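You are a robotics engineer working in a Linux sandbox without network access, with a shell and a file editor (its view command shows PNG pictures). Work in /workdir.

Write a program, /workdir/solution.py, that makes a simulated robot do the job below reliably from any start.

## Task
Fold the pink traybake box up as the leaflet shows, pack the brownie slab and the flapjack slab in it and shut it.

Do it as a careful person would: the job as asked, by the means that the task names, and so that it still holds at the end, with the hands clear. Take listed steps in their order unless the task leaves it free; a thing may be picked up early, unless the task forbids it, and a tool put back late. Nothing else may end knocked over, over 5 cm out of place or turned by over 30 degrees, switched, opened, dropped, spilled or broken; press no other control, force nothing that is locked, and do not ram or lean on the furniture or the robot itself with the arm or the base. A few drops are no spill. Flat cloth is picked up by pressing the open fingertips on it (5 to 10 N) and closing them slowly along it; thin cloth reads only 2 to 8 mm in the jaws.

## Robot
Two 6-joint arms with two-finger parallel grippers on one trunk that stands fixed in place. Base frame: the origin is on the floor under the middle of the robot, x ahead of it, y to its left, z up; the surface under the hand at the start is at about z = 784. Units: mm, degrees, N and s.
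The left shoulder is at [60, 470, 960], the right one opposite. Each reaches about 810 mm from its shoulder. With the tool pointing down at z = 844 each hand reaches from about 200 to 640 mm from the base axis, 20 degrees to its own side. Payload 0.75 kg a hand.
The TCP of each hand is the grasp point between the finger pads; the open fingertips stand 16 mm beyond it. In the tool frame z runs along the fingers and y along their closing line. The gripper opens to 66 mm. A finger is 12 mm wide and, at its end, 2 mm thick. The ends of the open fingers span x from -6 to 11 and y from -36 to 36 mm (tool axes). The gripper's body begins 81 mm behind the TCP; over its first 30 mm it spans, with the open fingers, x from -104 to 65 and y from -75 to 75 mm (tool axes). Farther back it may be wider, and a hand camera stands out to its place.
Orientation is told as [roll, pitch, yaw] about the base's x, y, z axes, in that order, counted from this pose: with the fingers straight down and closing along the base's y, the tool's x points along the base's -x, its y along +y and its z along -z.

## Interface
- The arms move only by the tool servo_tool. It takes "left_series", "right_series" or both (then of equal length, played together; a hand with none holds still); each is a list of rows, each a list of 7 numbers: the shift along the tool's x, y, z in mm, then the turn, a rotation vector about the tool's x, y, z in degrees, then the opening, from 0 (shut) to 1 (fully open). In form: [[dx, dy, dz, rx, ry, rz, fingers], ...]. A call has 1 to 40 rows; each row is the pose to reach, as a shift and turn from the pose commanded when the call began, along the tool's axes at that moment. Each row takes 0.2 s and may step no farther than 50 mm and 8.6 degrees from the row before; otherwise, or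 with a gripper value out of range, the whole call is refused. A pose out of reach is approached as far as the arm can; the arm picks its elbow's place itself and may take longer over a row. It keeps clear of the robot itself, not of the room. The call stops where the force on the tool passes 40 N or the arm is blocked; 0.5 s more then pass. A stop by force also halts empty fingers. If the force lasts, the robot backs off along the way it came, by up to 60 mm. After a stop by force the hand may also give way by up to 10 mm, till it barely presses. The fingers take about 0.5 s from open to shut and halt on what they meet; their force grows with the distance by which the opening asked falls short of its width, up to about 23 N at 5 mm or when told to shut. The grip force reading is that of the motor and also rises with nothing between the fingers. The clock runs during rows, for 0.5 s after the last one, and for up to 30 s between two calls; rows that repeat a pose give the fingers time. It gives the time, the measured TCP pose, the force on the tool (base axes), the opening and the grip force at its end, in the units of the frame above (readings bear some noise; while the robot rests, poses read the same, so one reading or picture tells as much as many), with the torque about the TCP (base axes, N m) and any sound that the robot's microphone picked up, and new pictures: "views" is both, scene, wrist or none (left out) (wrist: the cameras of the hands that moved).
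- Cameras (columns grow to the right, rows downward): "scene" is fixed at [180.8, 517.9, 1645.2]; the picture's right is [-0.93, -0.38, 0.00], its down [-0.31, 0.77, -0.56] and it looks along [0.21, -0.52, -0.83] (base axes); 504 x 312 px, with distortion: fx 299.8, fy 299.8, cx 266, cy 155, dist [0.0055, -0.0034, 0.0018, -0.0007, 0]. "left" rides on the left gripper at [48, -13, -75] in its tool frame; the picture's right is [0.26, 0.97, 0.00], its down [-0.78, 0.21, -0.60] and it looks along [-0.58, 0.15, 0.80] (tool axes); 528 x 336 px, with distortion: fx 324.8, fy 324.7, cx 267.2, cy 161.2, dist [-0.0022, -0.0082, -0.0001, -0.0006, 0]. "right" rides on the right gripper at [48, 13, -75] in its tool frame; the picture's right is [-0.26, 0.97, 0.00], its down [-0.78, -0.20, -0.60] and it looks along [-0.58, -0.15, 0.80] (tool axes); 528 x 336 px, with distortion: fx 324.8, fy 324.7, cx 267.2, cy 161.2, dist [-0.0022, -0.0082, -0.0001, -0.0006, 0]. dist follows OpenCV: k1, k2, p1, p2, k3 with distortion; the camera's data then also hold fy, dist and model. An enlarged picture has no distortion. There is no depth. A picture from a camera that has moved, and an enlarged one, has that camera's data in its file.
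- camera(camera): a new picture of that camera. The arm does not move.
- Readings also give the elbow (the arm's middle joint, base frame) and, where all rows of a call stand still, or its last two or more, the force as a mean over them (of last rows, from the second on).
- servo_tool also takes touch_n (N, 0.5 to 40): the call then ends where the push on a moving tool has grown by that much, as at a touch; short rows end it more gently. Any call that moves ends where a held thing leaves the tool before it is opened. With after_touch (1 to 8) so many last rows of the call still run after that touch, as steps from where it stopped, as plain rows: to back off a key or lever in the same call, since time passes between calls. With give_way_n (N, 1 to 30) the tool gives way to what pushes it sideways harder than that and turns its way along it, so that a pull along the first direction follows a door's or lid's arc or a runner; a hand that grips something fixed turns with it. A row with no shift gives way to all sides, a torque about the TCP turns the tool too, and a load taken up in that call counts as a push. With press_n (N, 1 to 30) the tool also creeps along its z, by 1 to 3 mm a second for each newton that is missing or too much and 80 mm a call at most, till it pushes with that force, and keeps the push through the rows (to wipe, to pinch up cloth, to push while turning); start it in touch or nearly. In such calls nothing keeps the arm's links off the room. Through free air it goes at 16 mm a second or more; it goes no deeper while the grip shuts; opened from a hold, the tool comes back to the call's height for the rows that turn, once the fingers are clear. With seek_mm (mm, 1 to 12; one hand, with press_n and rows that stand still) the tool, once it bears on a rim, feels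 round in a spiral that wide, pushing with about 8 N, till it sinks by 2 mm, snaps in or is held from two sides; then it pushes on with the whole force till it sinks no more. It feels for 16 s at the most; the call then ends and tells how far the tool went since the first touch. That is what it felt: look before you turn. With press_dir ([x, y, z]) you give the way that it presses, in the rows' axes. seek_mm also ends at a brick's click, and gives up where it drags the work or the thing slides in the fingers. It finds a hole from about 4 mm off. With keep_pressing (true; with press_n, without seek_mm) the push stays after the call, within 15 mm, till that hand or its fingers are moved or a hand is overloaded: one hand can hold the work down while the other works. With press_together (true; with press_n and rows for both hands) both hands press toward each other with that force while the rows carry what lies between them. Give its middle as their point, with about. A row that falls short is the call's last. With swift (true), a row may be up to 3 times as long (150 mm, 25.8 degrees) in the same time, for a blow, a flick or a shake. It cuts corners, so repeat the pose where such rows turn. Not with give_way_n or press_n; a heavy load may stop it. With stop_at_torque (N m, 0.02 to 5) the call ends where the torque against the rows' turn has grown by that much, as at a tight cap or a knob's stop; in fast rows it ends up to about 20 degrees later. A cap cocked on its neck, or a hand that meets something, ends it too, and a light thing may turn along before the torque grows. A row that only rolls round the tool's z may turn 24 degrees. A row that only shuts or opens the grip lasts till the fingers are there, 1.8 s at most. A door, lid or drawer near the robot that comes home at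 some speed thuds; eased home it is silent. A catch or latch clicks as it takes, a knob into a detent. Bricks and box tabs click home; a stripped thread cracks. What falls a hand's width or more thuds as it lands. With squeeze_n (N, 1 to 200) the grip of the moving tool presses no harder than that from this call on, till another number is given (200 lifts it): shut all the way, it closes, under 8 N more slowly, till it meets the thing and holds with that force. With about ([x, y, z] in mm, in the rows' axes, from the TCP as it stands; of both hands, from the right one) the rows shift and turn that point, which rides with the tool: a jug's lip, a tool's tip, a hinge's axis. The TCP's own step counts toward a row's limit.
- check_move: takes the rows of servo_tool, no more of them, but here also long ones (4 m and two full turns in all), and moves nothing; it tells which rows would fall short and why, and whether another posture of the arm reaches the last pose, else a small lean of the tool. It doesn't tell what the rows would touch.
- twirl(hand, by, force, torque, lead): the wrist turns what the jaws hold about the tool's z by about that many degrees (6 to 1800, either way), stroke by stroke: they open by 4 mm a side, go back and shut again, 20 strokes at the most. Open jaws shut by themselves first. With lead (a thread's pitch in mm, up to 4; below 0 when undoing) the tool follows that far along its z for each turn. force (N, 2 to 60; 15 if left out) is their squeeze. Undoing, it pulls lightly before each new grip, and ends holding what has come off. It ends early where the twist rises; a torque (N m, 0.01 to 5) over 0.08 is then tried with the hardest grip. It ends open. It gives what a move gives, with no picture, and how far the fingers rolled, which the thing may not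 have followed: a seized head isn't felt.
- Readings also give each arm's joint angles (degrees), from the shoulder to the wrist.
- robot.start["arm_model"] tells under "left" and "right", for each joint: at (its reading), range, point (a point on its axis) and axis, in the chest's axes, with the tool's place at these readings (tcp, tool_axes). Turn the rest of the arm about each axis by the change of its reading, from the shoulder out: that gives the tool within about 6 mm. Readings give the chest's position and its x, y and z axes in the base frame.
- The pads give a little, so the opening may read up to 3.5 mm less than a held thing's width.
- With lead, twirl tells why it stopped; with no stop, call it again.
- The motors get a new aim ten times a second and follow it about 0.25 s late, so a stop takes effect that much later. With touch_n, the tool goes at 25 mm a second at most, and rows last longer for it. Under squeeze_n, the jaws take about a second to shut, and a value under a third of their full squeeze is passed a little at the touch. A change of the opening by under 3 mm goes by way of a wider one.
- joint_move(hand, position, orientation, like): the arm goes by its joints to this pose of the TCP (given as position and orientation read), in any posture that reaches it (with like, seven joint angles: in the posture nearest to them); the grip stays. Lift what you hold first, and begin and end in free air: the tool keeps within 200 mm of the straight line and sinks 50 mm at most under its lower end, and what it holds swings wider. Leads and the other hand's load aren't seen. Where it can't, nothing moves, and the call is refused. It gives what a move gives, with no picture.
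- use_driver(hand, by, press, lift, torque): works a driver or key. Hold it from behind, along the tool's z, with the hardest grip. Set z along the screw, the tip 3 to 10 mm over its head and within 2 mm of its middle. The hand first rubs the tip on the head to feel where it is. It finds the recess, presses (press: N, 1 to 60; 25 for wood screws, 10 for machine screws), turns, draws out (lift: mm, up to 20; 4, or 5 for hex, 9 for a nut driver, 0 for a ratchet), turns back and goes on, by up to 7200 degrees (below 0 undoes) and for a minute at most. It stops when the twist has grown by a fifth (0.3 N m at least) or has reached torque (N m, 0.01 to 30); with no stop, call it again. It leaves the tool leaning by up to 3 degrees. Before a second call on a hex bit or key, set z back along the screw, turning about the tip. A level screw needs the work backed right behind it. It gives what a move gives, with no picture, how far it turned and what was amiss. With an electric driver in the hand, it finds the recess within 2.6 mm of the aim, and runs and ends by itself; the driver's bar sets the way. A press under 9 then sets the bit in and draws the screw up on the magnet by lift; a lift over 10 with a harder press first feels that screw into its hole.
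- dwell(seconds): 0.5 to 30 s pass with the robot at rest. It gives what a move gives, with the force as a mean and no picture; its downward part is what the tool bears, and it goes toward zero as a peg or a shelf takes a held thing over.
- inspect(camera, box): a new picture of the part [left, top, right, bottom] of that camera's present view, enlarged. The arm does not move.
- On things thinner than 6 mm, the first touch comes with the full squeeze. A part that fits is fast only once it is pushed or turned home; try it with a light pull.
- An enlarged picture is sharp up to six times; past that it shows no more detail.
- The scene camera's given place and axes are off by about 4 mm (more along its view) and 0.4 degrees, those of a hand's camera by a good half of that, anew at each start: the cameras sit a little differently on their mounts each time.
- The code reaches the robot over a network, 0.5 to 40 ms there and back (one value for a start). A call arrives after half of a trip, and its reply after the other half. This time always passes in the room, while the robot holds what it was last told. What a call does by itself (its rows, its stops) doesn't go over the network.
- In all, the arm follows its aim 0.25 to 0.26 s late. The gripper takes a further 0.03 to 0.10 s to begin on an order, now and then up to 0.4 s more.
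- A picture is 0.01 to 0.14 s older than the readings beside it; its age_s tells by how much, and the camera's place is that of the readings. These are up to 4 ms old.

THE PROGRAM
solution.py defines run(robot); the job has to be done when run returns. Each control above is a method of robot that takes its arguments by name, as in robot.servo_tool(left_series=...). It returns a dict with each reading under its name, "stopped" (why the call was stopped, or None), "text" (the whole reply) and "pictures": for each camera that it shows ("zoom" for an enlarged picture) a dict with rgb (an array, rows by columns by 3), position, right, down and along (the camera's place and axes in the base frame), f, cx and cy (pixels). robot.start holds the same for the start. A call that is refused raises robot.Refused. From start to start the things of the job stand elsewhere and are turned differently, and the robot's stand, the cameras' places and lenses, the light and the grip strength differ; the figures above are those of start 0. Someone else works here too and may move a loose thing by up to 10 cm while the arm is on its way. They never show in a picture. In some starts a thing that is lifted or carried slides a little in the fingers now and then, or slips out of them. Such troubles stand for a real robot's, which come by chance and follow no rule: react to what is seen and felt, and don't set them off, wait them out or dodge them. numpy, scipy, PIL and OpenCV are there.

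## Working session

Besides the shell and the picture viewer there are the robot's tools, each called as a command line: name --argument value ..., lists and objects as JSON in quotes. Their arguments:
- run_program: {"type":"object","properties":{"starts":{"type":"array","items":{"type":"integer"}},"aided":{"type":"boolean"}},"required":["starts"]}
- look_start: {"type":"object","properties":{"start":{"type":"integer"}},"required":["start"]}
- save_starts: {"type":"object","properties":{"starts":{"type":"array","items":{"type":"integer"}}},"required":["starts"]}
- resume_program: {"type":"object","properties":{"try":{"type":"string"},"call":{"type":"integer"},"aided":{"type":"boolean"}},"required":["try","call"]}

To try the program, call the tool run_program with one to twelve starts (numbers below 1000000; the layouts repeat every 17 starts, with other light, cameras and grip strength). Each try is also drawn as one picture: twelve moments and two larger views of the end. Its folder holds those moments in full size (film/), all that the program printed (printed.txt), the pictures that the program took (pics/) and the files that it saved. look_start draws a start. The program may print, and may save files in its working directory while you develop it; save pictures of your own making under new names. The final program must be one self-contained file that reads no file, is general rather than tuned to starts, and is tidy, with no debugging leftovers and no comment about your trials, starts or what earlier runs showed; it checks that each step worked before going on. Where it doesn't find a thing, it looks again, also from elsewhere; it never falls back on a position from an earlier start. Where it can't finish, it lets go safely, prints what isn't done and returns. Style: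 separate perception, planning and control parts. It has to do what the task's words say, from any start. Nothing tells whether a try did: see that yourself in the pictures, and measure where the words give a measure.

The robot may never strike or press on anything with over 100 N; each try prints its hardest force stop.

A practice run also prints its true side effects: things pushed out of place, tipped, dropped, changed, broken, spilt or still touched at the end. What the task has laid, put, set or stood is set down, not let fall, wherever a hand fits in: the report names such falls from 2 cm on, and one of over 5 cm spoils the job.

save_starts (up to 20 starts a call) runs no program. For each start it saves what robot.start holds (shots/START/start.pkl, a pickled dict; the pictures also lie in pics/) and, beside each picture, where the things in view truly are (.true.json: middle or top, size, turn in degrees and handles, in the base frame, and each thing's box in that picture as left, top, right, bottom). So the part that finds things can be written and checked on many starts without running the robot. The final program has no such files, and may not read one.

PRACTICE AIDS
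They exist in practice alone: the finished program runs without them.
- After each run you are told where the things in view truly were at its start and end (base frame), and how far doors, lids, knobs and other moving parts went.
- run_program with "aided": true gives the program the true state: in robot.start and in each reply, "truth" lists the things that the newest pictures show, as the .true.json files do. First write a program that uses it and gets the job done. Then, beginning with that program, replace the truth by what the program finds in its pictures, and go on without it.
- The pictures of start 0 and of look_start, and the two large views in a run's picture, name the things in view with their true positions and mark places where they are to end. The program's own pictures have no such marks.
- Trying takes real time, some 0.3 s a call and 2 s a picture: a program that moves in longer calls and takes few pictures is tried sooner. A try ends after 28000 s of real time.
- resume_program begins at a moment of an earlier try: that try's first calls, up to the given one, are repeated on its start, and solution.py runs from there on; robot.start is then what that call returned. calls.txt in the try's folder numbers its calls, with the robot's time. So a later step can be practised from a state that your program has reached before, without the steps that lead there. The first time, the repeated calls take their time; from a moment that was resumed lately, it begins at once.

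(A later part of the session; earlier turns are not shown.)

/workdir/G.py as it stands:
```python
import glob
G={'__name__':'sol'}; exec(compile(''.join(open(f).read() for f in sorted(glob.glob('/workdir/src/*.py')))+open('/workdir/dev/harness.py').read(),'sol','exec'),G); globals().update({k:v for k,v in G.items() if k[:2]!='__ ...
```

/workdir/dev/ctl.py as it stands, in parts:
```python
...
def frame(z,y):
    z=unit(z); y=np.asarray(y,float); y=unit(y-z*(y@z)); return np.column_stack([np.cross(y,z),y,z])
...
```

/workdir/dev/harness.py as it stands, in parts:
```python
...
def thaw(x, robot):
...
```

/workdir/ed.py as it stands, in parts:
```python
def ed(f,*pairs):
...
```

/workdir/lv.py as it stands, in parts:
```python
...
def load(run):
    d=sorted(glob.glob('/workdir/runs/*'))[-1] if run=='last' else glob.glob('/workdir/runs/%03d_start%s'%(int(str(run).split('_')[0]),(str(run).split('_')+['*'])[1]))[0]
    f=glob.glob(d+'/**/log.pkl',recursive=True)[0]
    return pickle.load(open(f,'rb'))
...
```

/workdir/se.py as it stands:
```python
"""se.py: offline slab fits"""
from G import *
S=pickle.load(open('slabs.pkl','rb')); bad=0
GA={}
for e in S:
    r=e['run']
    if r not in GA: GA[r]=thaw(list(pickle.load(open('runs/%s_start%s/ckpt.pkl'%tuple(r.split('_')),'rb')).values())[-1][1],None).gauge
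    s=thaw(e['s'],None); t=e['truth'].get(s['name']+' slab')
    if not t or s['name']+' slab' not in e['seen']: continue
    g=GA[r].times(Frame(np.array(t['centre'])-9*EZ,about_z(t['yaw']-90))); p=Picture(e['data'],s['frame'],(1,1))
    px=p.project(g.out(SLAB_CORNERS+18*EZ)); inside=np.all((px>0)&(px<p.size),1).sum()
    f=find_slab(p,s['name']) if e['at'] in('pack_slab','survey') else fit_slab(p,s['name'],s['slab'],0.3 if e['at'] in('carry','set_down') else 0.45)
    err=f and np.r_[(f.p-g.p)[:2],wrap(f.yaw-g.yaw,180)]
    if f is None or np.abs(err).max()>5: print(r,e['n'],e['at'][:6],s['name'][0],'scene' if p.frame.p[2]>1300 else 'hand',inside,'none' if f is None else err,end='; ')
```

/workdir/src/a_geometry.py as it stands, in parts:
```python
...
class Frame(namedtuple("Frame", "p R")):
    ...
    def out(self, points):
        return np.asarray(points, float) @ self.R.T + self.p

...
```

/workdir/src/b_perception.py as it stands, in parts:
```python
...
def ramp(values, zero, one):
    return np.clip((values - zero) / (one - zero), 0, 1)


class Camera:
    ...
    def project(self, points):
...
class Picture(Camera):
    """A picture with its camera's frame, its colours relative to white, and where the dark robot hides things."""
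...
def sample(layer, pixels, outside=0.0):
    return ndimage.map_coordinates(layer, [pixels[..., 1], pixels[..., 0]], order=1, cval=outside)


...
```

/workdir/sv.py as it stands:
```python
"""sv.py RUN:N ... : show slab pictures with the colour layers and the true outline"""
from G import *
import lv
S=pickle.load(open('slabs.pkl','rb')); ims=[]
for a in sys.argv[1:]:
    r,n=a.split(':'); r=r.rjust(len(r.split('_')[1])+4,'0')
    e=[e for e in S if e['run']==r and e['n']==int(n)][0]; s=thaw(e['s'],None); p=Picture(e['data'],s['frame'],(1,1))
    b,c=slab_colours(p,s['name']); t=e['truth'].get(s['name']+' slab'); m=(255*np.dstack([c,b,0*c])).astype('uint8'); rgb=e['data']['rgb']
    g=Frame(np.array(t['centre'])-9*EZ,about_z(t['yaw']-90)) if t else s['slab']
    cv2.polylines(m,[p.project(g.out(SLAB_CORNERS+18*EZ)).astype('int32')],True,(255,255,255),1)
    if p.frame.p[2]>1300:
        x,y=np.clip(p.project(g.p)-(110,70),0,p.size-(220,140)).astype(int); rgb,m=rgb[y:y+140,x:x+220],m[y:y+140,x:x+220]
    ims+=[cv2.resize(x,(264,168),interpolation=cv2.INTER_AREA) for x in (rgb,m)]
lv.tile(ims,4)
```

```bash
cd /workdir && cat src/c_planning.py
```

```text
# =============================================================================
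# Planning
# =============================================================================

class Pose(namedtuple("Pose", "p R gap force", defaults=(OPEN, np.zeros(3)))):
    """Where the fingertips' midpoint is, the tool's axes, the opening, and the force that the hand is to exert."""

    def placed(self, frame):
        return Pose(frame.out(self.p), frame.R @ self.R, self.gap, frame.R @ self.force)

    def shifted(self, x=0.0, y=0.0, z=0.0):
        return self._replace(p=self.p + (x, y, z))

    def at_height(self, z):
        return self.shifted(z=z - self.p[2])

    def opened(self, gap):
        return self._replace(gap=gap)

    def pressing(self, newtons):
        return self._replace(force=-newtons * EZ)

    def toward(self, other, t):
        return Pose(self.p + t * (other.p - self.p), self.R @ turn(t * turn_of(self.R.T @ other.R)),
                    self.gap + t * (other.gap - self.gap), self.force + t * (other.force - self.force))


def facing(camera, lean_x=0.0, lean_y=0.0):
    """Tool axes with the hand's camera at this bearing and the wrist leaning toward +x and +y by these angles."""
    return turn([-lean_y, lean_x, 0]) @ about_z(camera - 180) @ DOWN


def parked(hand):
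    return Pose(vec(340, -430 * MIRROR[hand], TABLE_Z + 220), facing(180))


def within_reach(hand, pose, length=588):
    """A pose in the base frame, leaned toward the shoulder by as much as the arm's length needs."""
    R, axis = pose.R, unit(np.cross(pose.R[:, 2], pose.p - SHOULDER[hand]))
    for lean in range(1, 60):
        if np.linalg.norm(pose.p - (WRIST_TO_TCP + TIP[2]) * R[:, 2] - SHOULDER[hand]) < length:
            break
        R = turn(axis * lean) @ pose.R
    return pose._replace(R=R)


def ease(hand, pose):
    """The least margin, in mm or degrees, that a pose in the base frame leaves to the arm's limits and the stand."""
    tool = Frame(pose.p - pose.R @ TIP, pose.R)
    q = joints_for(hand, tool)
    palm = np.vstack([solid.points for solid in PALM]) @ pose.R.T + pose.p
    return min(595 - np.linalg.norm(tool.out(-WRIST_TO_TCP * EZ) - SHOULDER[hand]), q[4] - 12, 120 - q[4],
               135 - abs(q[3]), 160 - abs(q[5]), palm[:, 2].min() - TABLE_Z - 20,
               np.maximum(palm[:, 0] - STAND_FRONT, palm[:, 2] - STAND_TOP).min() - 10)


def finger_at(point, R, side, gap=OPEN):
    """The pose with the tip of one finger at a point."""
    return Pose(point - side * gap / 2 * R[:, 1], R, gap)


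def resting_on(point, R, gap=0.0):
    """The pose with the fingertips over a point and their lowest corner at its height."""
    corners = np.vstack(hand_corners(gap)[:2]) @ R.T
    return Pose(vec(*point) - corners[:, 2].min() * EZ, R, gap)


def against(name, angles, spot, R, gap, sides, push=0.0):
    """The pose in which the given fingers bear on the outside of a panel, their tips at or behind a spot of it."""
    frame = panel_frames(angles)[name]
    normal = frame.R[:, 2]
    pose = finger_at(frame.out([*spot, 0]), R, np.mean(sides), gap)
    ends = np.vstack([(FINGER.points[:4] + gap / 2 * EY) * (1, side, 1) for side in sides])
    pose = pose.shifted(*(-normal * frame.into(ends @ R.T + pose.p)[:, 2].max()))
    rim = frame.out(lifted(rim_points(PANELS[name].outline, 2.0), 0))
    back = np.arange(0, 40, 0.25)
    local = (rim - pose.p + back[:, None, None] * normal) @ R
    clear = np.min([finger_distance(local, gap, side) for side in sides], (0, 2)) >= 0
    return pose.shifted(*(-normal * back[np.argmax(clear)]))._replace(force=push * normal)


def spot_on(name, along, out):
    """The point of a flat panel at a place along its crease and a distance out from it."""
    panel = PANELS[name]
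    return (panel.hinge + panel.outward * out + np.abs(np.cross(panel.outward, EZ)) * along)[:2]


def above(pose, height):
    """The pose raised or lowered till the hand's lowest corner is at a height."""
    return pose.at_height(height - (np.vstack(hand_corners(pose.gap)) @ pose.R[2]).min())


def clear_height(angles, y_from, y_to):
    """How high a hand has to be to pass over the box, and the slabs, between two places."""
    corners = box_corners(angles)
    near = np.abs(corners[:, 1] - (y_from + y_to) / 2) < abs(y_to - y_from) / 2 + 110
    return corners[near, 2].max(initial=40) + 24


def vantage(y, height=150):
    """From here a hand's camera looks across the box."""
    return Pose(vec(-100, y, height), facing(180, 4))


def viewpoints(model, blank, count, used):
    """Poses, as unlike each other and the used joint angles as may be, from which a hand sees corners of the blank."""
    hand, poses = model.hand, []
    corners = blank.out([(sx * x, y, 0) for sx in (1, -1) for x, y in ((85, -140), (95, 140), (75, 270))])
    for camera, lean_x, lean_y in product(range(0, 360, 45), (-22, 0, 25), (-5, 20, 45)):
        R = facing(camera, lean_x, -MIRROR[hand] * lean_y)
        for corner, distance in product(corners, (200, 270)):
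            pose = Pose(corner - R @ model.mount.out(distance * EZ), R)
            solid = np.vstack(hand_corners(OPEN)) @ R.T + pose.p
            in_free_air = solid[:, 2].min() > TABLE_Z + 75 and solid[:, 0].max() < 540 and pose.p[1] < 450
            off_the_robot = (np.linalg.norm((solid - SHOULDER[hand])[:, :2], axis=1).min() > 160
                             and MIRROR[hand] * (parked(OTHER[hand]).p[1] - pose.p[1]) > 240)
            if in_free_air and off_the_robot and ease(hand, pose) > 12:
                poses.append(pose)
    scale = vec(20, 20, 25, 45, 25, 70)
    joints = np.array([model.readings_for(pose) for pose in poses]).reshape(-1, 6) / scale
    taken, chosen = [q / scale for q in used], []
    for _ in range(min(count, len(poses))):
        chosen.append(np.argmax(np.linalg.norm(joints[:, None] - taken, axis=2).min(1)))
        taken.append(joints[chosen[-1]])
    return [poses[i] for i in sorted(chosen, key=lambda i: joints[i, 5])]


# ---- holding and moving the box ---------------------------------------------

HOLD_BASE = resting_on((0, -50, CARD), facing(-90, -4, -42))
HOLD_FRONT_WALL = {side: resting_on((-55 * sx, -130, CARD), facing(180, 0, -40)) for side, sx in SIDES.items()}
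HOLD_TRAY = resting_on((0, 27, CARD), facing(135, 0, 8))
HOLD_BACK_WALL = resting_on((0, 104, CARD), facing(135, 0, 20))
HOLD_LID = resting_on((0, 147, CARD), facing(180, -8, -23))
WALL_GRIP = Pose(vec(-4, -73, 34), facing(180, -20), 0.0)


def glide(start, goal, count):
    """Level frames that lead from one to another."""
    return [Frame(start.p + t * (goal.p - start.p), about_z(start.yaw + t * wrap(goal.yaw - start.yaw)))
            for t in np.linspace(0, 1, count)]


def drag_path(hand, spot, frames):
    """Poses in the base frame that keep the shut fingertips on a spot of the box as it is dragged."""
    R = facing(135, 0, 8) if hand == "left" else facing(200, -15, -30)
    points = [frame.out((*spot, CARD)) for frame in frames]
    return [resting_on(point, within_reach(hand, Pose(point, R), 575).R) for point in points]


def off_place(frame, goal):
    """How far the box is from where the hands work best; up to 1 is good."""
    return np.abs(np.r_[(frame.p - goal.p)[:2] / (10, 14), wrap(frame.yaw - goal.yaw) / 4]).max()


def work_place(y_range, front, slabs):
    """The place nearest to the right arm at which the box, reaching `front` mm that way, keeps clear of the slabs."""
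    x = 397
    corners = np.vstack([slab.out(SLAB_CORNERS) for slab in slabs] + [np.zeros((0, 3))])
    in_the_way = np.abs(corners[:, 0] - x) < 105
    return Frame.on_table(x, np.clip(corners[in_the_way, 1].max(initial=-1e3) + front + 8, *y_range), 0)


# ---- folding ----------------------------------------------------------------

# Where a panel's free edge is taken: along its crease and out from it, and the bearing of the hand's camera.
EDGES = {"near side": (0, 59.2, 90), "far side": (0, 59.2, 90), "inner wall": (-12, 55.6, 180), "lid": (0, 143.1, 180),
         "near wing": (224, 51.3, 90), "far wing": (224, 51.3, 90), "flap": (0, 49.6, 180)}
Stroke = namedtuple("Stroke", "entry path back")


class Pinch:
    """Lifts a flat panel: one fingertip stands just inside the crease, the other grips the free edge, the hand rolls."""

    START_ROLL = -2.5  # sets the outer fingertip a card's thickness lower than the inner one

    def __init__(self, name):
        along, width, camera = EDGES[name]
        self.outward = PANELS[name].outward
        self.upright = facing(camera)
        self.inner_side = -np.sign(self.upright[:, 1] @ self.outward)
        self.foot = vec(*spot_on(name, along, (width - OPEN) / 2), CARD)
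        self.end_roll = 32 if name == "inner wall" else 27

    def pose(self, roll=START_ROLL, gap=OPEN):
        R = turn(np.cross(self.outward, EZ) * roll) @ self.upright
        return finger_at(self.foot + self.outward * (OPEN - gap) / 2, R, self.inner_side, gap)

    def closing(self):
        """A slow roll takes the load off the outer fingertip, so that it slides up to the edge before it lifts."""
        return [self.pose(roll).opened(35) for roll in np.r_[[self.START_ROLL] * 3, np.linspace(self.START_ROLL, 0, 10)]]

    def rolling(self, gap):
        return [self.pose(roll, gap).opened(35) for roll in np.linspace(2, self.end_roll, 10)]


def blend(*stages, step=10.0):
    """Sets of crease angles that lead through the given ones in small steps."""
    out = [stages[0]]
    for goal in stages[1:]:
        start = out[-1]
        count = int(np.ceil(max(abs(goal[name] - start[name]) for name in goal) / step))
        out += [{**start, **{name: start[name] + (goal[name] - start[name]) * i / count for name in goal}}
                for i in range(1, count + 1)]
    return out


def scoop(name, angles, stages, leans, push, free_at, aside=0.0):
    """One finger slips under a raised free edge, carries the panel through stages of crease angles and comes back."""
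    along, width, camera = EDGES[name]
    outward = PANELS[name].outward
    axes = [facing(camera, *lean) for lean in np.linspace(*leans, len(stages))]
    side = np.sign(axes[0][:, 1] @ outward)
    slopes = [slope(name, stage) for stage in stages]
    path = [against(name, stage, spot_on(name, along + aside, width - 11), R, OPEN, [side], force)
            for stage, R, force in zip(stages, axes, np.broadcast_to(push, len(stages)))]
    first = np.clip(np.searchsorted(slopes, slope(name, angles) + 4), 1, len(path) - 3)
    edge = panel_frames(angles)[name].out([*spot_on(name, along + aside, width), 0])
    low = vec(edge[0], edge[1], max(2.5, edge[2] - 14))
    return Stroke([finger_at(low + outward * reach, axes[first - 1], side) for reach in (11, -4)], path[first:],
                  path[np.searchsorted(slopes, free_at):][::-1])


def side_fold(name, angles, to):
    sx = PANELS[name].outward[0]
    stages = blend({name: 12}, {name: 132}, {name: to})
    push = np.interp([stage[name] for stage in stages], (132, 145), (4, 12))
    return scoop(name, angles, stages, [(20 * sx, 10 + 4 * sx)] * 2, push, 70, aside=54)


def side_nudge(name):
    """One finger sets a side wall upright that the folding of its ears has tipped outward."""
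    path = [against(name, {name: angle}, spot_on(name, 0, 46), facing(90, 0, 10), 50.0, [PANELS[name].outward[0]], push)
            for angle, push in ((66, 0), (84, 1), (94, 2))]
    return Stroke(path[:1], path[1:], path[:1])


def ear_nudge(name):
    """The shut fingertips set a back ear square again, so that the back wall can rise behind it."""
    wall, sx = PANELS[name].parent, np.sign(PANELS[name].outline[0, 0])
    path = [against(name, {wall: 90, name: angle}, spot_on(name, 104 * sx, 44), facing(180, 0, 32), 0.0, [1, -1], push)
            for angle, push in ((50, 0), (80, 0.5), (99, 1))]
    return Stroke(path[:1], path[1:], path[:1])


def ear_fold(name, angles, to):
    """One finger's inner face turns an ear in. It bears low on the ear, so that the side wall doesn't tip instead."""
    wall = PANELS[name].parent
    sx, sy = np.sign(PANELS[name].outline[0])
    start = min(angles[name], 75)
    stages = blend({wall: angles[wall], name: start - 14}, {name: max(start + 8, 10), wall: 85}, {name: to, wall: 89}, step=12)
    camera = 180 - 90 * sx * sy
    side = np.sign(facing(camera)[0, 1] * sx)
    path = []
    for stage in stages:
        R = facing(camera + sx * sy * np.interp(stage[name], (0, 40, 140), (0, 40, 96)), 6 * sx, 9)
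        path.append(against(name, stage, spot_on(name, 99 * sx, 46), R, 56.0, [side], 1.5 * (stage[name] > start)))
    return Stroke(path[:1], path[1:], [pose for pose, stage in zip(path, stages) if stage[name] > 60][::-1])


def front_raise(angles):
    stages = blend(*(dict(zip(FRONT, stage)) for stage in ((0, 0, 12), (24, 9, 24), (88, 12, 24))), step=8)
    entry, path, back = scoop("inner wall", angles, stages, ((-3, -26), (-14, -50)), 2.0, 85)
    return Stroke(entry, path, back + [back[-1].shifted(y=-35, z=-8)])


def front_roll(angles):
    """One finger turns the inner wall over and down; the other comes down outside the front wall and keeps it upright."""
    def spot(name, wall, fold):
        frame = panel_frames(dict(zip(FRONT, (wall, fold / 2, fold / 2))))[name]
        return frame.out([*spot_on(name, -8, 42), 0]), frame.R[:, 2]

    raised, folded = angles["front wall"], angles["wall top"] + angles["inner wall"]
    if folded < 50:
        path = [finger_at(spot("inner wall", *stage)[0], facing(180, -10, -36), 1, 50.0)
                for stage in np.linspace((raised, folded), (82, max(folded, 34)), 4)]
        path.insert(0, path[0].shifted(*(-25 * spot("inner wall", raised, folded)[1])))
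    else:  # it has sprung open again, so the front wall has to be set upright first
        path = [finger_at(spot("front wall", wall, 0)[0], facing(180, -10, -50), -1)
                for wall in np.linspace(raised - 8, 88, 4)]
    for fold, wall, lean in ((52, 87, 36), (70, 88, 34), (90, 88, 28), (110, 88, 18), (130, 89, 8), (148, 90, -1)):
        if fold >= min(folded, 130):
            tip, inward = spot("inner wall", wall, fold)
            R = facing(180, np.interp(fold, (70, 148), (-10, -26)), -lean)
            gap = min((tip[1] + 77.9 + 40 * cos(wall)) / cos(lean), OPEN)
            path.append(finger_at(tip, R, 1, gap).pressing(-3 * inward[2]))
    return path


def wall_squeeze(lean, gap=0.0):
    """The jaws press the inner wall to the front wall; as they lean outward, they lift its tabs."""
    return Pose(vec(-8, -71.5, 27), facing(180, -34, lean), gap)


EDGE_PRESS = Pose(vec(56, -73.5, 64), facing(60, 16, 29), 0.0)  # the shut fingertips stand on the inner wall's top edge
TOP_PRESS = Pose(vec(0, -61, 62.5), facing(180, -6, -55), 0.0)  # the back of a finger lies across the wall top


def wing_fold(name, angles, to):
    sx = PANELS[name].outward[0]
    return scoop(name, angles, blend({name: 10}, {name: to}), ((20 * sx, 4), (32 * sx, 17)), 4.0, 75, aside=10)


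def flap_fold(name, angles, to):
    return scoop(name, angles, blend({name: 10}, {name: to}), [(0, 26)] * 2, 4.0, 45)


def flap_lift(angles):
    """The jaws hold the standing flap and lift the lid by it."""
    path = []
    for stage in blend(angles, dict(zip(BACK, (30, 16, 50))), step=6):
        spot = panel_frames(stage)["flap"].out([*spot_on("flap", 0, 24), CARD / 2])
        path.append(Pose(spot, facing(180, 0, 90 - slope("flap", stage)), 0.0))
    return path


def back_raise(angles):
    stages = blend(*(dict(zip(BACK, stage)) for stage in ((0, 8), (18, 24), (88, 26))), step=7)
    entry, path, back = scoop("lid", angles, stages, [(-4, 48)] * 2, 1.3, 62)
    return Stroke([entry[0].shifted(y=36), entry[1].shifted(y=-4)], path, back + [back[-1].shifted(y=80, z=10)])


# ---- packing ----------------------------------------------------------------

BERTH = {"brownie": Frame(vec(-27.5, 3, CARD), np.eye(3)), "flapjack": Frame(vec(26.5, 3, CARD), np.eye(3))}
Carry = namedtuple("Carry", "margin frames grip")


def slab_carry(slab, place, leans=(18, 24, 30), rolls=(0, -4, 4)):
    """The easiest way to carry a slab level: its margin, the frames that it goes through, and the hand's pose in them."""
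    ways = []
    for flip in (0, 180):
        frames = glide(slab.times(Frame(np.zeros(3), about_z(flip))), place, 12)
        for camera, lean, roll in product((90, -90), leans, rolls):
            grip = resting_on((0, 2, 5), facing(camera, roll, -lean), SLAB[0])
            margin = min(ease("right", grip.shifted(z=z).placed(frame)) for frame in frames for z in (10, 60))
            merit = min(margin, 12) - abs(lean) / 30 - abs(roll) / 2 - abs(wrap(place.yaw - frames[0].yaw)) / 180
            ways.append((merit + 2 * (camera * lean > 0), Carry(margin, frames, grip)))
    return max(ways, key=lambda way: way[0])[1]


def slab_fetch(slab, box, others):
    """The way to bring a slab that is hard to reach to a nearer place, clear of the box and the other slabs."""
    places = [Frame.on_table(*(slab.p + about_z(way)[:, 0] * length)[:2], slab.yaw)
              for way, length in product(range(0, 360, 15), (35, 70))]

    def cost(place):
        rim = place.out(lifted(rim_points(SLAB_CORNERS[:, :2], 10), 0))
        crowded = [np.abs(box.into(rim)[:, :2]) < 112] + [np.abs(other.into(rim)[:, :2]) < (43, 65) for other in others]
        return np.linalg.norm(place.p[:2] - (440, -170)) + 1000 * np.all(crowded, 2).any()

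    return slab_carry(slab, min(places, key=cost), (-48, -36, -24, 0, 24, 36, 48), (0, -5, 5, -10, 10))


def sighting(grip):
    """The pose over a slab from which the hand's camera has it in view."""
    ray = grip.R @ (-0.2, 0, 1)
    return grip.opened(OPEN).shifted(z=26).shifted(*(55 * ray / ray[2]))


def slab_way(start, place, box):
    """Frames that lift a slab and take it to above a place: just over the other slab, and over the walls near the box."""
    frames = glide(start, place, 12)
    heights = [80 if np.abs(box.into(frame.p)[:2]).max() < 160 else 28 for frame in frames]
    return [Frame(vec(*frame.p[:2], TABLE_Z + max(heights[i:i + 2])), frame.R) for i, frame in enumerate(frames)]


def in_tray(box, slab):
    return bool(np.abs(box.into(slab.p)[:2]).max() < 70)


def in_berth(name, slab):
    """Whether a slab, given in the box's frame, lies in its half of the tray, clear of where wings and flap come down."""
    corners = slab.out(SLAB_CORNERS) * (np.sign(BERTH[name].p[0]), 1, 1)
    return bool(np.all((corners[:, :2] > (-3, -59)) & (corners[:, :2] < (70, 70))))


# ---- shutting ---------------------------------------------------------------

def lid_hold(lid, back=90.0, brace=0.0):
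    """The upper finger bears on the lid; once that is well over, the lower one stands behind the back wall."""
    frame = panel_frames({"back wall": back, "lid": lid})["lid"]
    tip = frame.out([*spot_on("lid", 0, 59), 0])
    lean = min(np.interp(back + lid, (50, 110, 150), (65, 52, 36)), np.degrees(np.arccos(np.clip((79 - tip[1]) / OPEN, 0, 1))))
    return finger_at(tip, facing(180, -4, lean), -1)._replace(
        force=np.interp(back + lid, (55, 110), (0, 3.6)) * frame.R[:, 2] - brace * EY)


def front_brace(push=0.0):
    return Pose(vec(0, -79.5, 50), facing(180, -6, -55), 0.0, push * EY)


def flap_tuck(lid, flap, push):
    """The shut fingertips bear on the flap, pushing toward the lid's crease so that the flap turns and not the lid."""
    angles = {"back wall": 90, "lid": lid, "flap": flap}
    pose = against("flap", angles, spot_on("flap", 0, 29), front_brace().R, 0.0, [1, -1])
    return pose._replace(force=push * unit(panel_frames(angles)["lid"].out(PANELS["lid"].hinge) - pose.p))
```

```bash
cd /workdir && python3 sv.py 67_124:428 67_115:351 67_116:403 65_105:417 67_116:81 67_127:70; grep -l "has been moved" runs/067_start*/out.txt; grep -l "flapjack isn't" runs/067_start*/out.txt
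```

```text
runs/067_start113/out.txt
runs/067_start116/out.txt
```

View /workdir/pics/m.png

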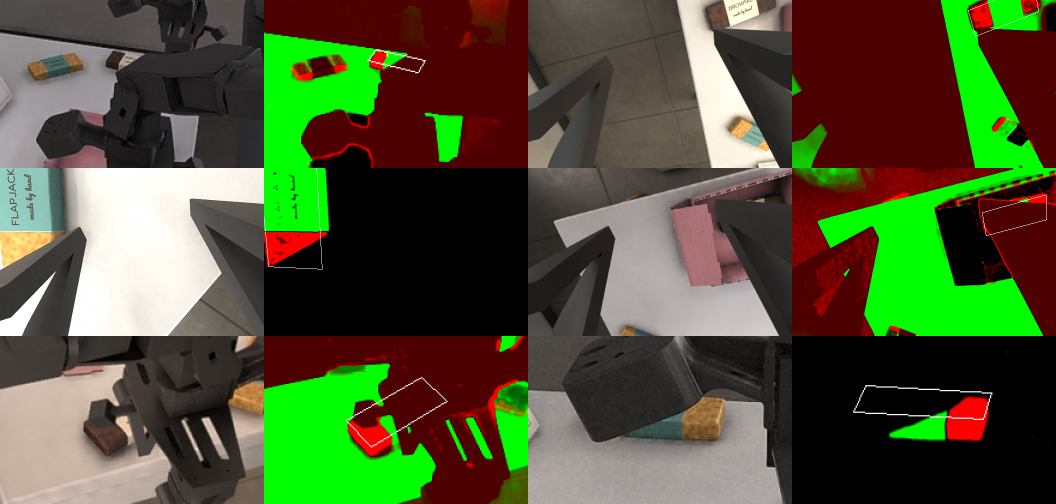

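```bash
cd /workdir && for s in 113 116 115; do echo "--- $s"; sed -n '/== pack/,/== fold_lid/p' runs/067_start$s/out.txt | cut -c1-200; done
```

```text
--- 113
== pack 357 t710
  362 pack_sla b none
  364 pack_sla b (-95 -307 -3.9) ERR[-0.6  2.6  0.   0.2] tilt 0
  368 sight_sl b (-95 -306 -3.3) ERR[-0.6  3.8  0.   0.8] tilt 0
  370 sight_sl b none
  370 sight_sl b (-126 -356 -3.3) ERR[ 0.7  3.1  0.  -0.2] tilt 0
Trouble while trying to pack the brownie: the brownie has been moved
  383 pack FFE=90 FBE=86
  385 pack_sla b (-130 -355 -3.2) ERR[-1.8  2.5  0.  -0.2] tilt 0
  389 sight_sl b (-129 -354 -2.5) ERR[-1.2  3.1  0.   0.5] tilt 0
  391 sight_sl b (-128 -354 -3.1) ERR[ 0.   3.1  0.  -0.1] tilt 0
  399 carry b (-28 2 -0.0)
  407 sight_sl b (-29 2 -0.0)
  425 carry f (27 3 -0.5)
  433 sight_sl f (26 1 -0.6)
== fold_lid_panels 436 t814
--- 116
== pack 368 t735
  375 sight_sl b (22 -268 106.6) ERR[-0.6  4.1  0.  -0.5] tilt 0
  377 sight_sl b (23 -268 107.2) ERR[0.1 3.7 0.  0.1] tilt 0
  382 set_down FFE=90
  387 carry b (-26 3 1.3) ERR[0.1 2.8 5.3 1.3] tilt 0
  395 sight_sl b (-28 2 0.6)
  401 sight_sl f (188 -249 -42.3) ERR[-1.   3.6  0.  -0.3] tilt 0
  403 sight_sl f none
Trouble while trying to pack the flapjack: the flapjack isn't where it was
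  417 pack FBE=86
  421 pack_sla f (154 -167 -55.4) ERR[-0.2  3.   0.   0.6] tilt 0
  435 carry f (26 3 -0.5) ERR[-1.2  4.  -0.5 -0.5] tilt 1
  443 sight_sl f (27 0 -0.6)
== fold_lid_panels 446 t833
--- 115
== pack 344 t692
  349 pack_sla b none
  351 pack_sla b none
  352 pack_sla b none
  367 carry b (-26 4 -0.1)
  375 sight_sl b (-29 2 0.6)
  389 drag (396 71 0.2)
  396 sight_sl f (194 -103 -41.4) ERR[0.6 2.6 0.  0.4] tilt 0
  398 sight_sl f (194 -102 -42.0) ERR[ 0.5  3.4  0.  -0.2] tilt 0
  406 carry f (28 4 -0.9) ERR[ 0.6  4.1 -0.2 -0.1] tilt 1
  414 sight_sl f (27 2 0.0) ERR[ 0.   3.8 -0.2  0.8] tilt 0
== fold_lid_panels 417 t780
```

```bash
cd /workdir && cat > t/col.py <<'E'
import sys; sys.path.insert(0,"/workdir")
from G import *
np.set_printoptions(precision=2)
S=pickle.load(open('slabs.pkl','rb')); D={}
for e in S:
    s=thaw(e['s'],None); t=e['truth'].get(s['name']+' slab')
    if not t or not s['got']: continue
    g=s['got']
    if np.linalg.norm(g.p[:2]-t['centre'][:2])>15: continue
    p=Picture(e['data'],s['frame'],(1,1))
    for part,ys in (('band',(-15,0,15)),('cake',(-44,44))):
        px=p.project(g.out([(x,y,18) for x in(-14,0,14) for y in ys]))
        ok=np.all((px>0)&(px<p.size-1),1)
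        if ok.sum()<3: continue
        v=[np.median(sample(l,px[ok])) for l in (cv2.blur(p.red,(3,3)),cv2.blur(p.blue,(3,3)),p.light/np.percentile(p.light,92))]
        D.setdefault((s['name'],part,'scene' if p.frame.p[2]>1300 else 'hand'),[]).append(v)
for k,v in sorted(D.items()):
    print(k,len(v)); print(np.percentile(v,(0,5,50,95,100),axis=0).T)
E
python3 t/col.py
```

```text
('brownie', 'band', 'hand') 111
[[-0.08 -0.03  0.05  0.07  0.07]
 [-0.1  -0.1  -0.09 -0.01  0.04]
 [ 0.75  0.86  0.99  1.08  1.29]]
('brownie', 'band', 'scene') 12
[[ 0.02  0.02  0.05  0.05  0.05]
 [-0.1  -0.1  -0.09 -0.06 -0.05]
 [ 0.65  0.65  0.86  0.98  1.04]]
('brownie', 'cake', 'hand') 111
[[ 0.07  0.09  0.21  0.31  0.34]
 [-0.2  -0.16 -0.09  0.    0.03]
 [ 0.2   0.22  0.29  0.34  0.35]]
('brownie', 'cake', 'scene') 12
[[ 0.16  0.19  0.24  0.26  0.26]
 [-0.14 -0.14 -0.11 -0.07 -0.06]
 [ 0.26  0.26  0.29  0.36  0.36]]
('flapjack', 'band', 'hand') 102
[[-0.42 -0.41 -0.37 -0.31 -0.28]
 [-0.04 -0.04 -0.03 -0.    0.01]
 [ 0.43  0.48  0.57  0.68  0.81]]
('flapjack', 'band', 'scene') 33
[[-0.4  -0.4  -0.36 -0.3  -0.28]
 [-0.07 -0.05 -0.03 -0.01  0.01]
 [ 0.44  0.45  0.55  0.61  0.66]]
('flapjack', 'cake', 'hand') 102
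[[ 0.21  0.24  0.28  0.31  0.33]
 [-0.62 -0.61 -0.56 -0.47 -0.38]
 [ 0.48  0.51  0.61  0.68  0.74]]
('flapjack', 'cake', 'scene') 33
[[ 0.24  0.25  0.28  0.29  0.3 ]
 [-0.62 -0.61 -0.56 -0.48 -0.45]
 [ 0.54  0.55  0.6   0.65  0.69]]
```

```bash
cd /workdir && cat ed.py && python3 - <<'E'
from ed import ed
ed('b','''    return (cv2.morphologyEx(bright * ramp(np.abs(red), 0.3, 0.18), cv2.MORPH_CLOSE, np.ones((5, 5))),
            (1 - bright) * (0.3 + 0.7 * ramp(red - blue, 0.08, 0.22)) * ramp(red + 2 * blue, 0.5, 0.3))
''','''    brown = (0.3 + 0.7 * ramp(red - blue, 0.08, 0.22)) * ramp(red + 2 * blue, 0.5, 0.3) * ramp(blue, -0.36, -0.24)
    return cv2.morphologyEx(bright * ramp(np.abs(red), 0.3, 0.18), cv2.MORPH_CLOSE, np.ones((5, 5))), (1 - bright) * brown
''')
E
python3 se.py | tr ';' '\n' | grep -v "scene 4 none" | tr '\n' ';'
```

```text
def ed(f,*pairs):
    import glob
    p=glob.glob('/workdir/src/%s_*.py'%f)[0] if len(f)==1 else '/workdir/'+f
    s=open(p).read()
    for a,b in zip(pairs[::2],pairs[1::2]):
        if isinstance(a,tuple):
            i=s.index(a[0]); j=s.index(a[1],i+1) if a[1] else len(s); s=s[:i]+b+s[j:]
        else:
            assert a in s,('missing',a); s=s.replace(a,b)
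    open(p,'w').write(s)
 065_101 405 pack_s f scene 4 [-3.5  5.3  1.3]; 065_103 422 carry f hand 2 [ -4.9 -10.1  -1.1]; 065_105 414 pack_s b hand 0 none; 065_105 417 pack_s b hand 4 none; 065_105 420 pack_s b hand 0 none; 065_106 68 survey b scene 4 [1.5 8.  0.8]; 065_107 75 survey f scene 4 [-2.8  6.  -0.6]; 065_107 388 sight_ b hand 2 none; 065_107 403 sight_ b hand 2 none; 065_107 418 sight_ b hand 2 none; 065_107 433 sight_ b hand 2 none; 065_107 448 sight_ b hand 1 none; 065_107 463 sight_ b hand 2 none; 065_110 76 survey f scene 4 [-1.2  6.3 -0.5]; 065_110 415 pack_s f scene 4 [-0.6 11.1 -2.4]; 065_111 72 survey f scene 4 [-10.4  16.7   1.9]; 065_111 383 pack_s f scene 4 [-3.5  5.5 -1.2]; 066_106 68 survey b scene 4 [0.4 7.8 0.7]; 066_107 75 survey f scene 4 [-3.5  5.6 -0.1]; 066_110 76 survey f scene 4 [-1.4 12.1  0.7]; 066_73 75 survey f scene 4 [-8.2 17.1 -4.3]; 067_115 351 pack_s b hand 3 none; 067_116 403 sight_ f hand 2 none; 067_121 70 survey f scene 4 [-0.9  7.  -0.1]; 067_121 350 pack_s b scene 4 [ 0.1  5.5 -3. ]; 067_122 385 pack_s f scene 4 [-2.8  6.2  0.9]; 067_124 430 sight_ b hand 1 none; 067_124 445 sight_ b hand 1 none; 067_124 460 sight_ b hand 1 none; 067_124 475 sight_ b hand 1 none; 067_124 490 sight_ b hand 1 none; 067_124 505 sight_ b hand 1 none; 067_127 378 pack_s f scene 4 [-0.2  9.3  0.8]; ;
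```

```bash
cd /workdir && cat src/d_control.py
```

```text
# =============================================================================
# Control
# =============================================================================

class Trouble(Exception):
    """A try at a step didn't work."""


class Failure(Exception):
    """A step didn't work in any of its tries."""


def tool_frame(reading, hand):
    roll, pitch, yaw = reading[f"{hand}_orientation"]
    return Frame(vec(*reading[f"{hand}_position"]), about_z(yaw) @ about_y(pitch) @ turn(roll * EX) @ DOWN)


def roll_pitch_yaw(R):
    M = R @ DOWN
    return bearing(vec(M[2, 2], np.hypot(M[0, 0], M[1, 0]), M[0, 0]), vec(M[2, 1], -M[2, 0], M[1, 0])).tolist()


class Arm:
    """Turns wanted poses into commands that allow for the soft joints' sag, friction and give."""

    FRICTION = vec(0.11, 0.0, 0.42, 0.19, 0.2, 0.24)  # degrees by which a moving joint trails
    LOADED_FRICTION = vec(0, 0.78, 0, 0, 0, 0)  # and more of that for each degree of sag
    GIVE = vec(0.75, 0.216, 0.252, 0.73, 1.0, 5.0)  # degrees per N m
    SAG = np.array([[0, 0, 0, 0], [1, 0.45, 0.15, 0], [0, 0.5, 0.05, 0], [0, 0, 0.48, -0.07], [0, 0, 0.35, -0.04],
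                    [0, 0, 0, -0.15]])

    def __init__(self, hand, reading):
        self.hand, self.model = hand, ArmModel(hand)
        self.read(reading)
        self.restart(self.width)

    def read(self, reading):
        joints = np.delete(reading[f"{self.hand}_joint angles"], 2)
        from_tool = joints_for(self.hand, tool_frame(reading, self.hand))
        self.joints = (joints + from_tool) / 2 if np.abs(joints - from_tool).max() < 0.5 else joints
        self.width = reading[f"{self.hand}_grip_width"]

    def restart(self, gap, commanded=None):
        """Carries on from where the arm is. After a stop the commanded frame isn't known exactly."""
        self.exact = commanded is not None
        self.commanded = commanded or chain(self.hand, self.joints - self.sag(chain(self.hand, self.joints))).tool
        self.aim, self.trim, self.way = self.joints, np.zeros(6), np.zeros(6)
        self.pose = Pose(*self.tips, min(gap, OPEN))

    def sag(self, links):
        return np.sum(gravity_levers(links) * self.SAG, 1)

    @property
    def tips(self):
        return self.model.tips(self.joints)

    def command(self, pose, moving=True):
        """The tool frame to ask for next, so that the hand gets to a pose."""
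        aim = self.model.readings_for(pose)
        links = chain(self.hand, aim)
        torque = np.cross(links.axes, (pose.p - links.points) / 1000) @ pose.force
        sag, give = self.sag(links), self.GIVE * torque
        aim = aim + give
        self.way = np.clip(self.way + (aim - self.aim) / 0.05, -1, 1) * moving
        self.aim, self.pose = aim, pose
        return chain(self.hand, aim - sag + (self.FRICTION + self.LOADED_FRICTION * np.abs(sag - give)) * self.way + self.trim).tool


class Rig:
    """Moves both arms along paths of true poses in the base frame."""

    MAX_ROWS, MAX_SHIFT, MAX_TURN = 40, 48.0, 8.3

    def __init__(self, robot):
        self.robot, self.reply, self.carrying, self.clicked = robot, robot.start, False, False
        self.arms = {hand: Arm(hand, robot.start) for hand in HANDS}

    def call(self, control, **arguments):
        try:
            self.reply = getattr(self.robot, control)(**arguments)
        except self.robot.Refused as refusal:
            self._break_off(str(refusal))
        self.clicked |= "click" in str(self.reply.get("heard", ""))
        for arm in self.arms.values():
            arm.read(self.reply)

    def _break_off(self, reason):
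        for arm in self.arms.values():
            arm.restart(arm.pose.gap if self.carrying else arm.width)
        raise Trouble(reason)

    def move(self, left=None, right=None, step=30.0, spin=6.5, **options):
        """Runs the hands through their poses together, by `step` mm and `spin` degrees a row at most."""
        paths = {hand: [self.arms[hand].pose] + path for hand, path in zip(HANDS, (left, right)) if path}
        poses = {hand: [] for hand in paths}
        for i in range(1, max(map(len, paths.values()))):
            legs = {hand: (path[min(i, len(path)) - 1], path[min(i, len(path) - 1)]) for hand, path in paths.items()}
            count = int(np.ceil(max(max(np.linalg.norm(b.p - a.p) / step, np.linalg.norm(turn_of(a.R.T @ b.R)) / spin,
                                        np.linalg.norm(b.force - a.force) / 7, abs(b.gap - a.gap) / 34, 1)
                                    for a, b in legs.values())))
            for hand, (a, b) in legs.items():
                poses[hand] += [a.toward(b, k / count) for k in range(1, count + 1)]
        for hand, path in poses.items():
            if not all(reachable(self.arms[hand].model, pose) for pose in path):
                raise Trouble(f"the {hand} hand can't reach that far")
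        commands = {}
        for hand, path in poses.items():
            arm = self.arms[hand]
            commands[hand] = [Pose(*arm.command(pose), pose.gap) for pose in path + path[-1:]]
            commands[hand].append(Pose(*arm.command(path[-1], moving=False), path[-1].gap))
        self._send(commands, options)

    def _within_limits(self, commands):
        """Splits the steps that are longer than a row may be."""
        out = {hand: [Pose(*self.arms[hand].commanded, path[0].gap)] for hand, path in commands.items()}
        for row in zip(*commands.values()):
            legs = [(path[-1], goal) for path, goal in zip(out.values(), row)]
            count = int(np.ceil(max(max(np.linalg.norm(b.p - a.p) / self.MAX_SHIFT,
                                        np.linalg.norm(turn_of(a.R.T @ b.R)) / self.MAX_TURN, 1) for a, b in legs)))
            for path, (a, b) in zip(out.values(), legs):
                path += [a.toward(b, k / count) for k in range(1, count + 1)]
        return {hand: path[1:] for hand, path in out.items()}

    def _send(self, commands, options):
        while any(commands.values()):
            commands, series = self._within_limits(commands), {}
            for hand, path in commands.items():
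                start = self.arms[hand].commanded
                series[hand] = np.array([[*start.into(pose.p), *turn_of(start.R.T @ pose.R),
                                          np.clip(pose.gap / OPEN, 0, 1)] for pose in path[:self.MAX_ROWS]])
            small_turn = np.all([np.linalg.norm(rows[:, 3:6], axis=1) < 45 for rows in series.values()], 0)
            count = len(small_turn) if small_turn.all() else int(np.argmin(small_turn))
            self.call("servo_tool", **{f"{hand}_series": rows[:count].tolist() for hand, rows in series.items()}, **options)
            stop = self.reply["stopped"] or ("a pose was out of reach" if "out of reach" in self.reply["text"] else "")
            if "left the tool" in stop and not self.carrying:
                commands = self._after_stop(commands, int(re.search(r"\d+", stop).group()))
            elif stop:
                self._break_off(stop)
            else:
                for hand, path in commands.items():
                    self.arms[hand].commanded = Frame(*path[count - 1][:2])
                    del path[:count]

    def _after_stop(self, commands, row):
        """What both hands still have to do when a panel, leaving a finger, has stopped a call and slackened them."""
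        rest = {hand: path[row:] or path[-1:] for hand, path in commands.items()}
        count = max(map(len, rest.values()))
        for hand, arm in self.arms.items():
            rest.setdefault(hand, [Pose(*arm.commanded, arm.pose.gap)] * count)
            goal = arm.pose, arm.aim
            arm.restart(arm.width)
            arm.pose, arm.aim = goal
        return rest

    def swing(self, **goals):
        """Takes hands through free air to far poses, turning each joint evenly."""
        for hand in goals:
            if not self.arms[hand].exact:
                self.jump(hand, self.arms[hand].pose)
            self.arms[hand].trim = np.zeros(6)
        goals = {hand: within_reach(hand, goal) for hand, goal in goals.items()}
        ends = {hand: (self.arms[hand].model.readings_for(self.arms[hand].pose),
                       self.arms[hand].model.readings_for(goal)) for hand, goal in goals.items()}
        count = int(max(np.abs((b - a) / (4, 4, 6, 7, 7, 7)).max() for a, b in ends.values())) + 1
        paths = {}
        for hand, (a, b) in ends.items():
            start, goal = self.arms[hand].pose, goals[hand]
            paths[hand] = [within_reach(hand, Pose(start.p + t * (goal.p - start.p), self.arms[hand].model.tips(a + t * (b - a)).R, goal.gap))
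                           for t in np.arange(1, count + 1) / count]
        self.move(**paths, step=42, spin=8)

    def jump(self, hand, pose):
        """A joint move through free air, after which the commanded pose is known exactly."""
        arm = self.arms[hand]
        tool = arm.command(pose.opened(arm.pose.gap), moving=False)
        self.call("joint_move", hand=hand, position=tool.p.tolist(), orientation=roll_pitch_yaw(tool.R),
                  like=np.insert(joints_for(hand, tool), 2, 0).tolist())
        arm.restart(arm.pose.gap, tool)

    def settle(self, hand):
        """Takes out what a loaded hand, in free air, misses its pose by."""
        arm = self.arms[hand]
        arm.trim, arm.aim = arm.trim + arm.aim - arm.joints, arm.joints
        self.move(**{hand: [arm.pose]})

    def grasp(self, hand, gap, squeeze):
        """Closes the jaws, at rest and with little force, and waits till they stand still."""
        arm = self.arms[hand]
        self.move(**{hand: [arm.pose.opened(gap)] * 3}, squeeze_n=squeeze)
        for _ in range(6):
            before = arm.width
            self.wait(0.6)
            if abs(arm.width - before) < 0.3:
                break

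    def release(self, hand, by):
        """Opens the jaws, at rest, by so much more than what they hold; only then is their full force allowed again."""
        arm = self.arms[hand]
        arm.pose, self.carrying = arm.pose.opened(min(arm.width + by, OPEN)), False
        for options in ({}, {"squeeze_n": 200}):
            self._send({hand: [Pose(*arm.commanded, arm.pose.gap)]}, options)

    def wait(self, seconds):
        self.call("dwell", seconds=seconds)


class Eyes:
    """Takes pictures, each with its camera's true frame as far as that is known."""

    def __init__(self, rig):
        self.rig = rig
        self.cameras = {name: Camera(data, given_frame(data)) for name, data in rig.robot.start["pictures"].items()}
        self.given_scene_frame = self.cameras["scene"].frame

    def scene(self, points):
        """The scene camera's picture, enlarged as far as it still shows the given points."""
        camera = self.cameras["scene"]
        pixels = np.clip(camera.project(points), 0, camera.size)
        size = camera.size * np.clip(((np.ptp(pixels, axis=0) + 16) / camera.size).max(), 0.17, 0.98)
        corner = np.clip((pixels.min(0) + pixels.max(0) - size) / 2, 0, camera.size - size)
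        reply = self.rig.robot.inspect(camera="scene", box=[int(value) for value in (*corner, *(corner + size))])
        return Picture(reply["pictures"]["zoom"], camera.frame, (1.5, 0.05))

    def hand(self, hand, doubt=(1.2, 0.25)):
        arm = self.rig.arms[hand]
        return Picture(self.rig.robot.camera(camera=hand)["pictures"][hand], arm.model.camera(arm.joints), doubt)

    def all_showing(self, box):
        corners = box.frame.out(box_corners(box.angles))
        pictures = [self.scene(corners)]
        for hand, arm in self.rig.arms.items():
            camera = self.cameras[hand]
            camera.frame = arm.model.camera(arm.joints)
            pixels = camera.project(visible_rims(box, camera).points)
            free = camera.size * (1, 1 if arm.width > 20 else 0.4)
            if np.all((pixels > 0) & (pixels < free), 1).sum() > 25:
                pictures.append(self.hand(hand))
        return pictures
```

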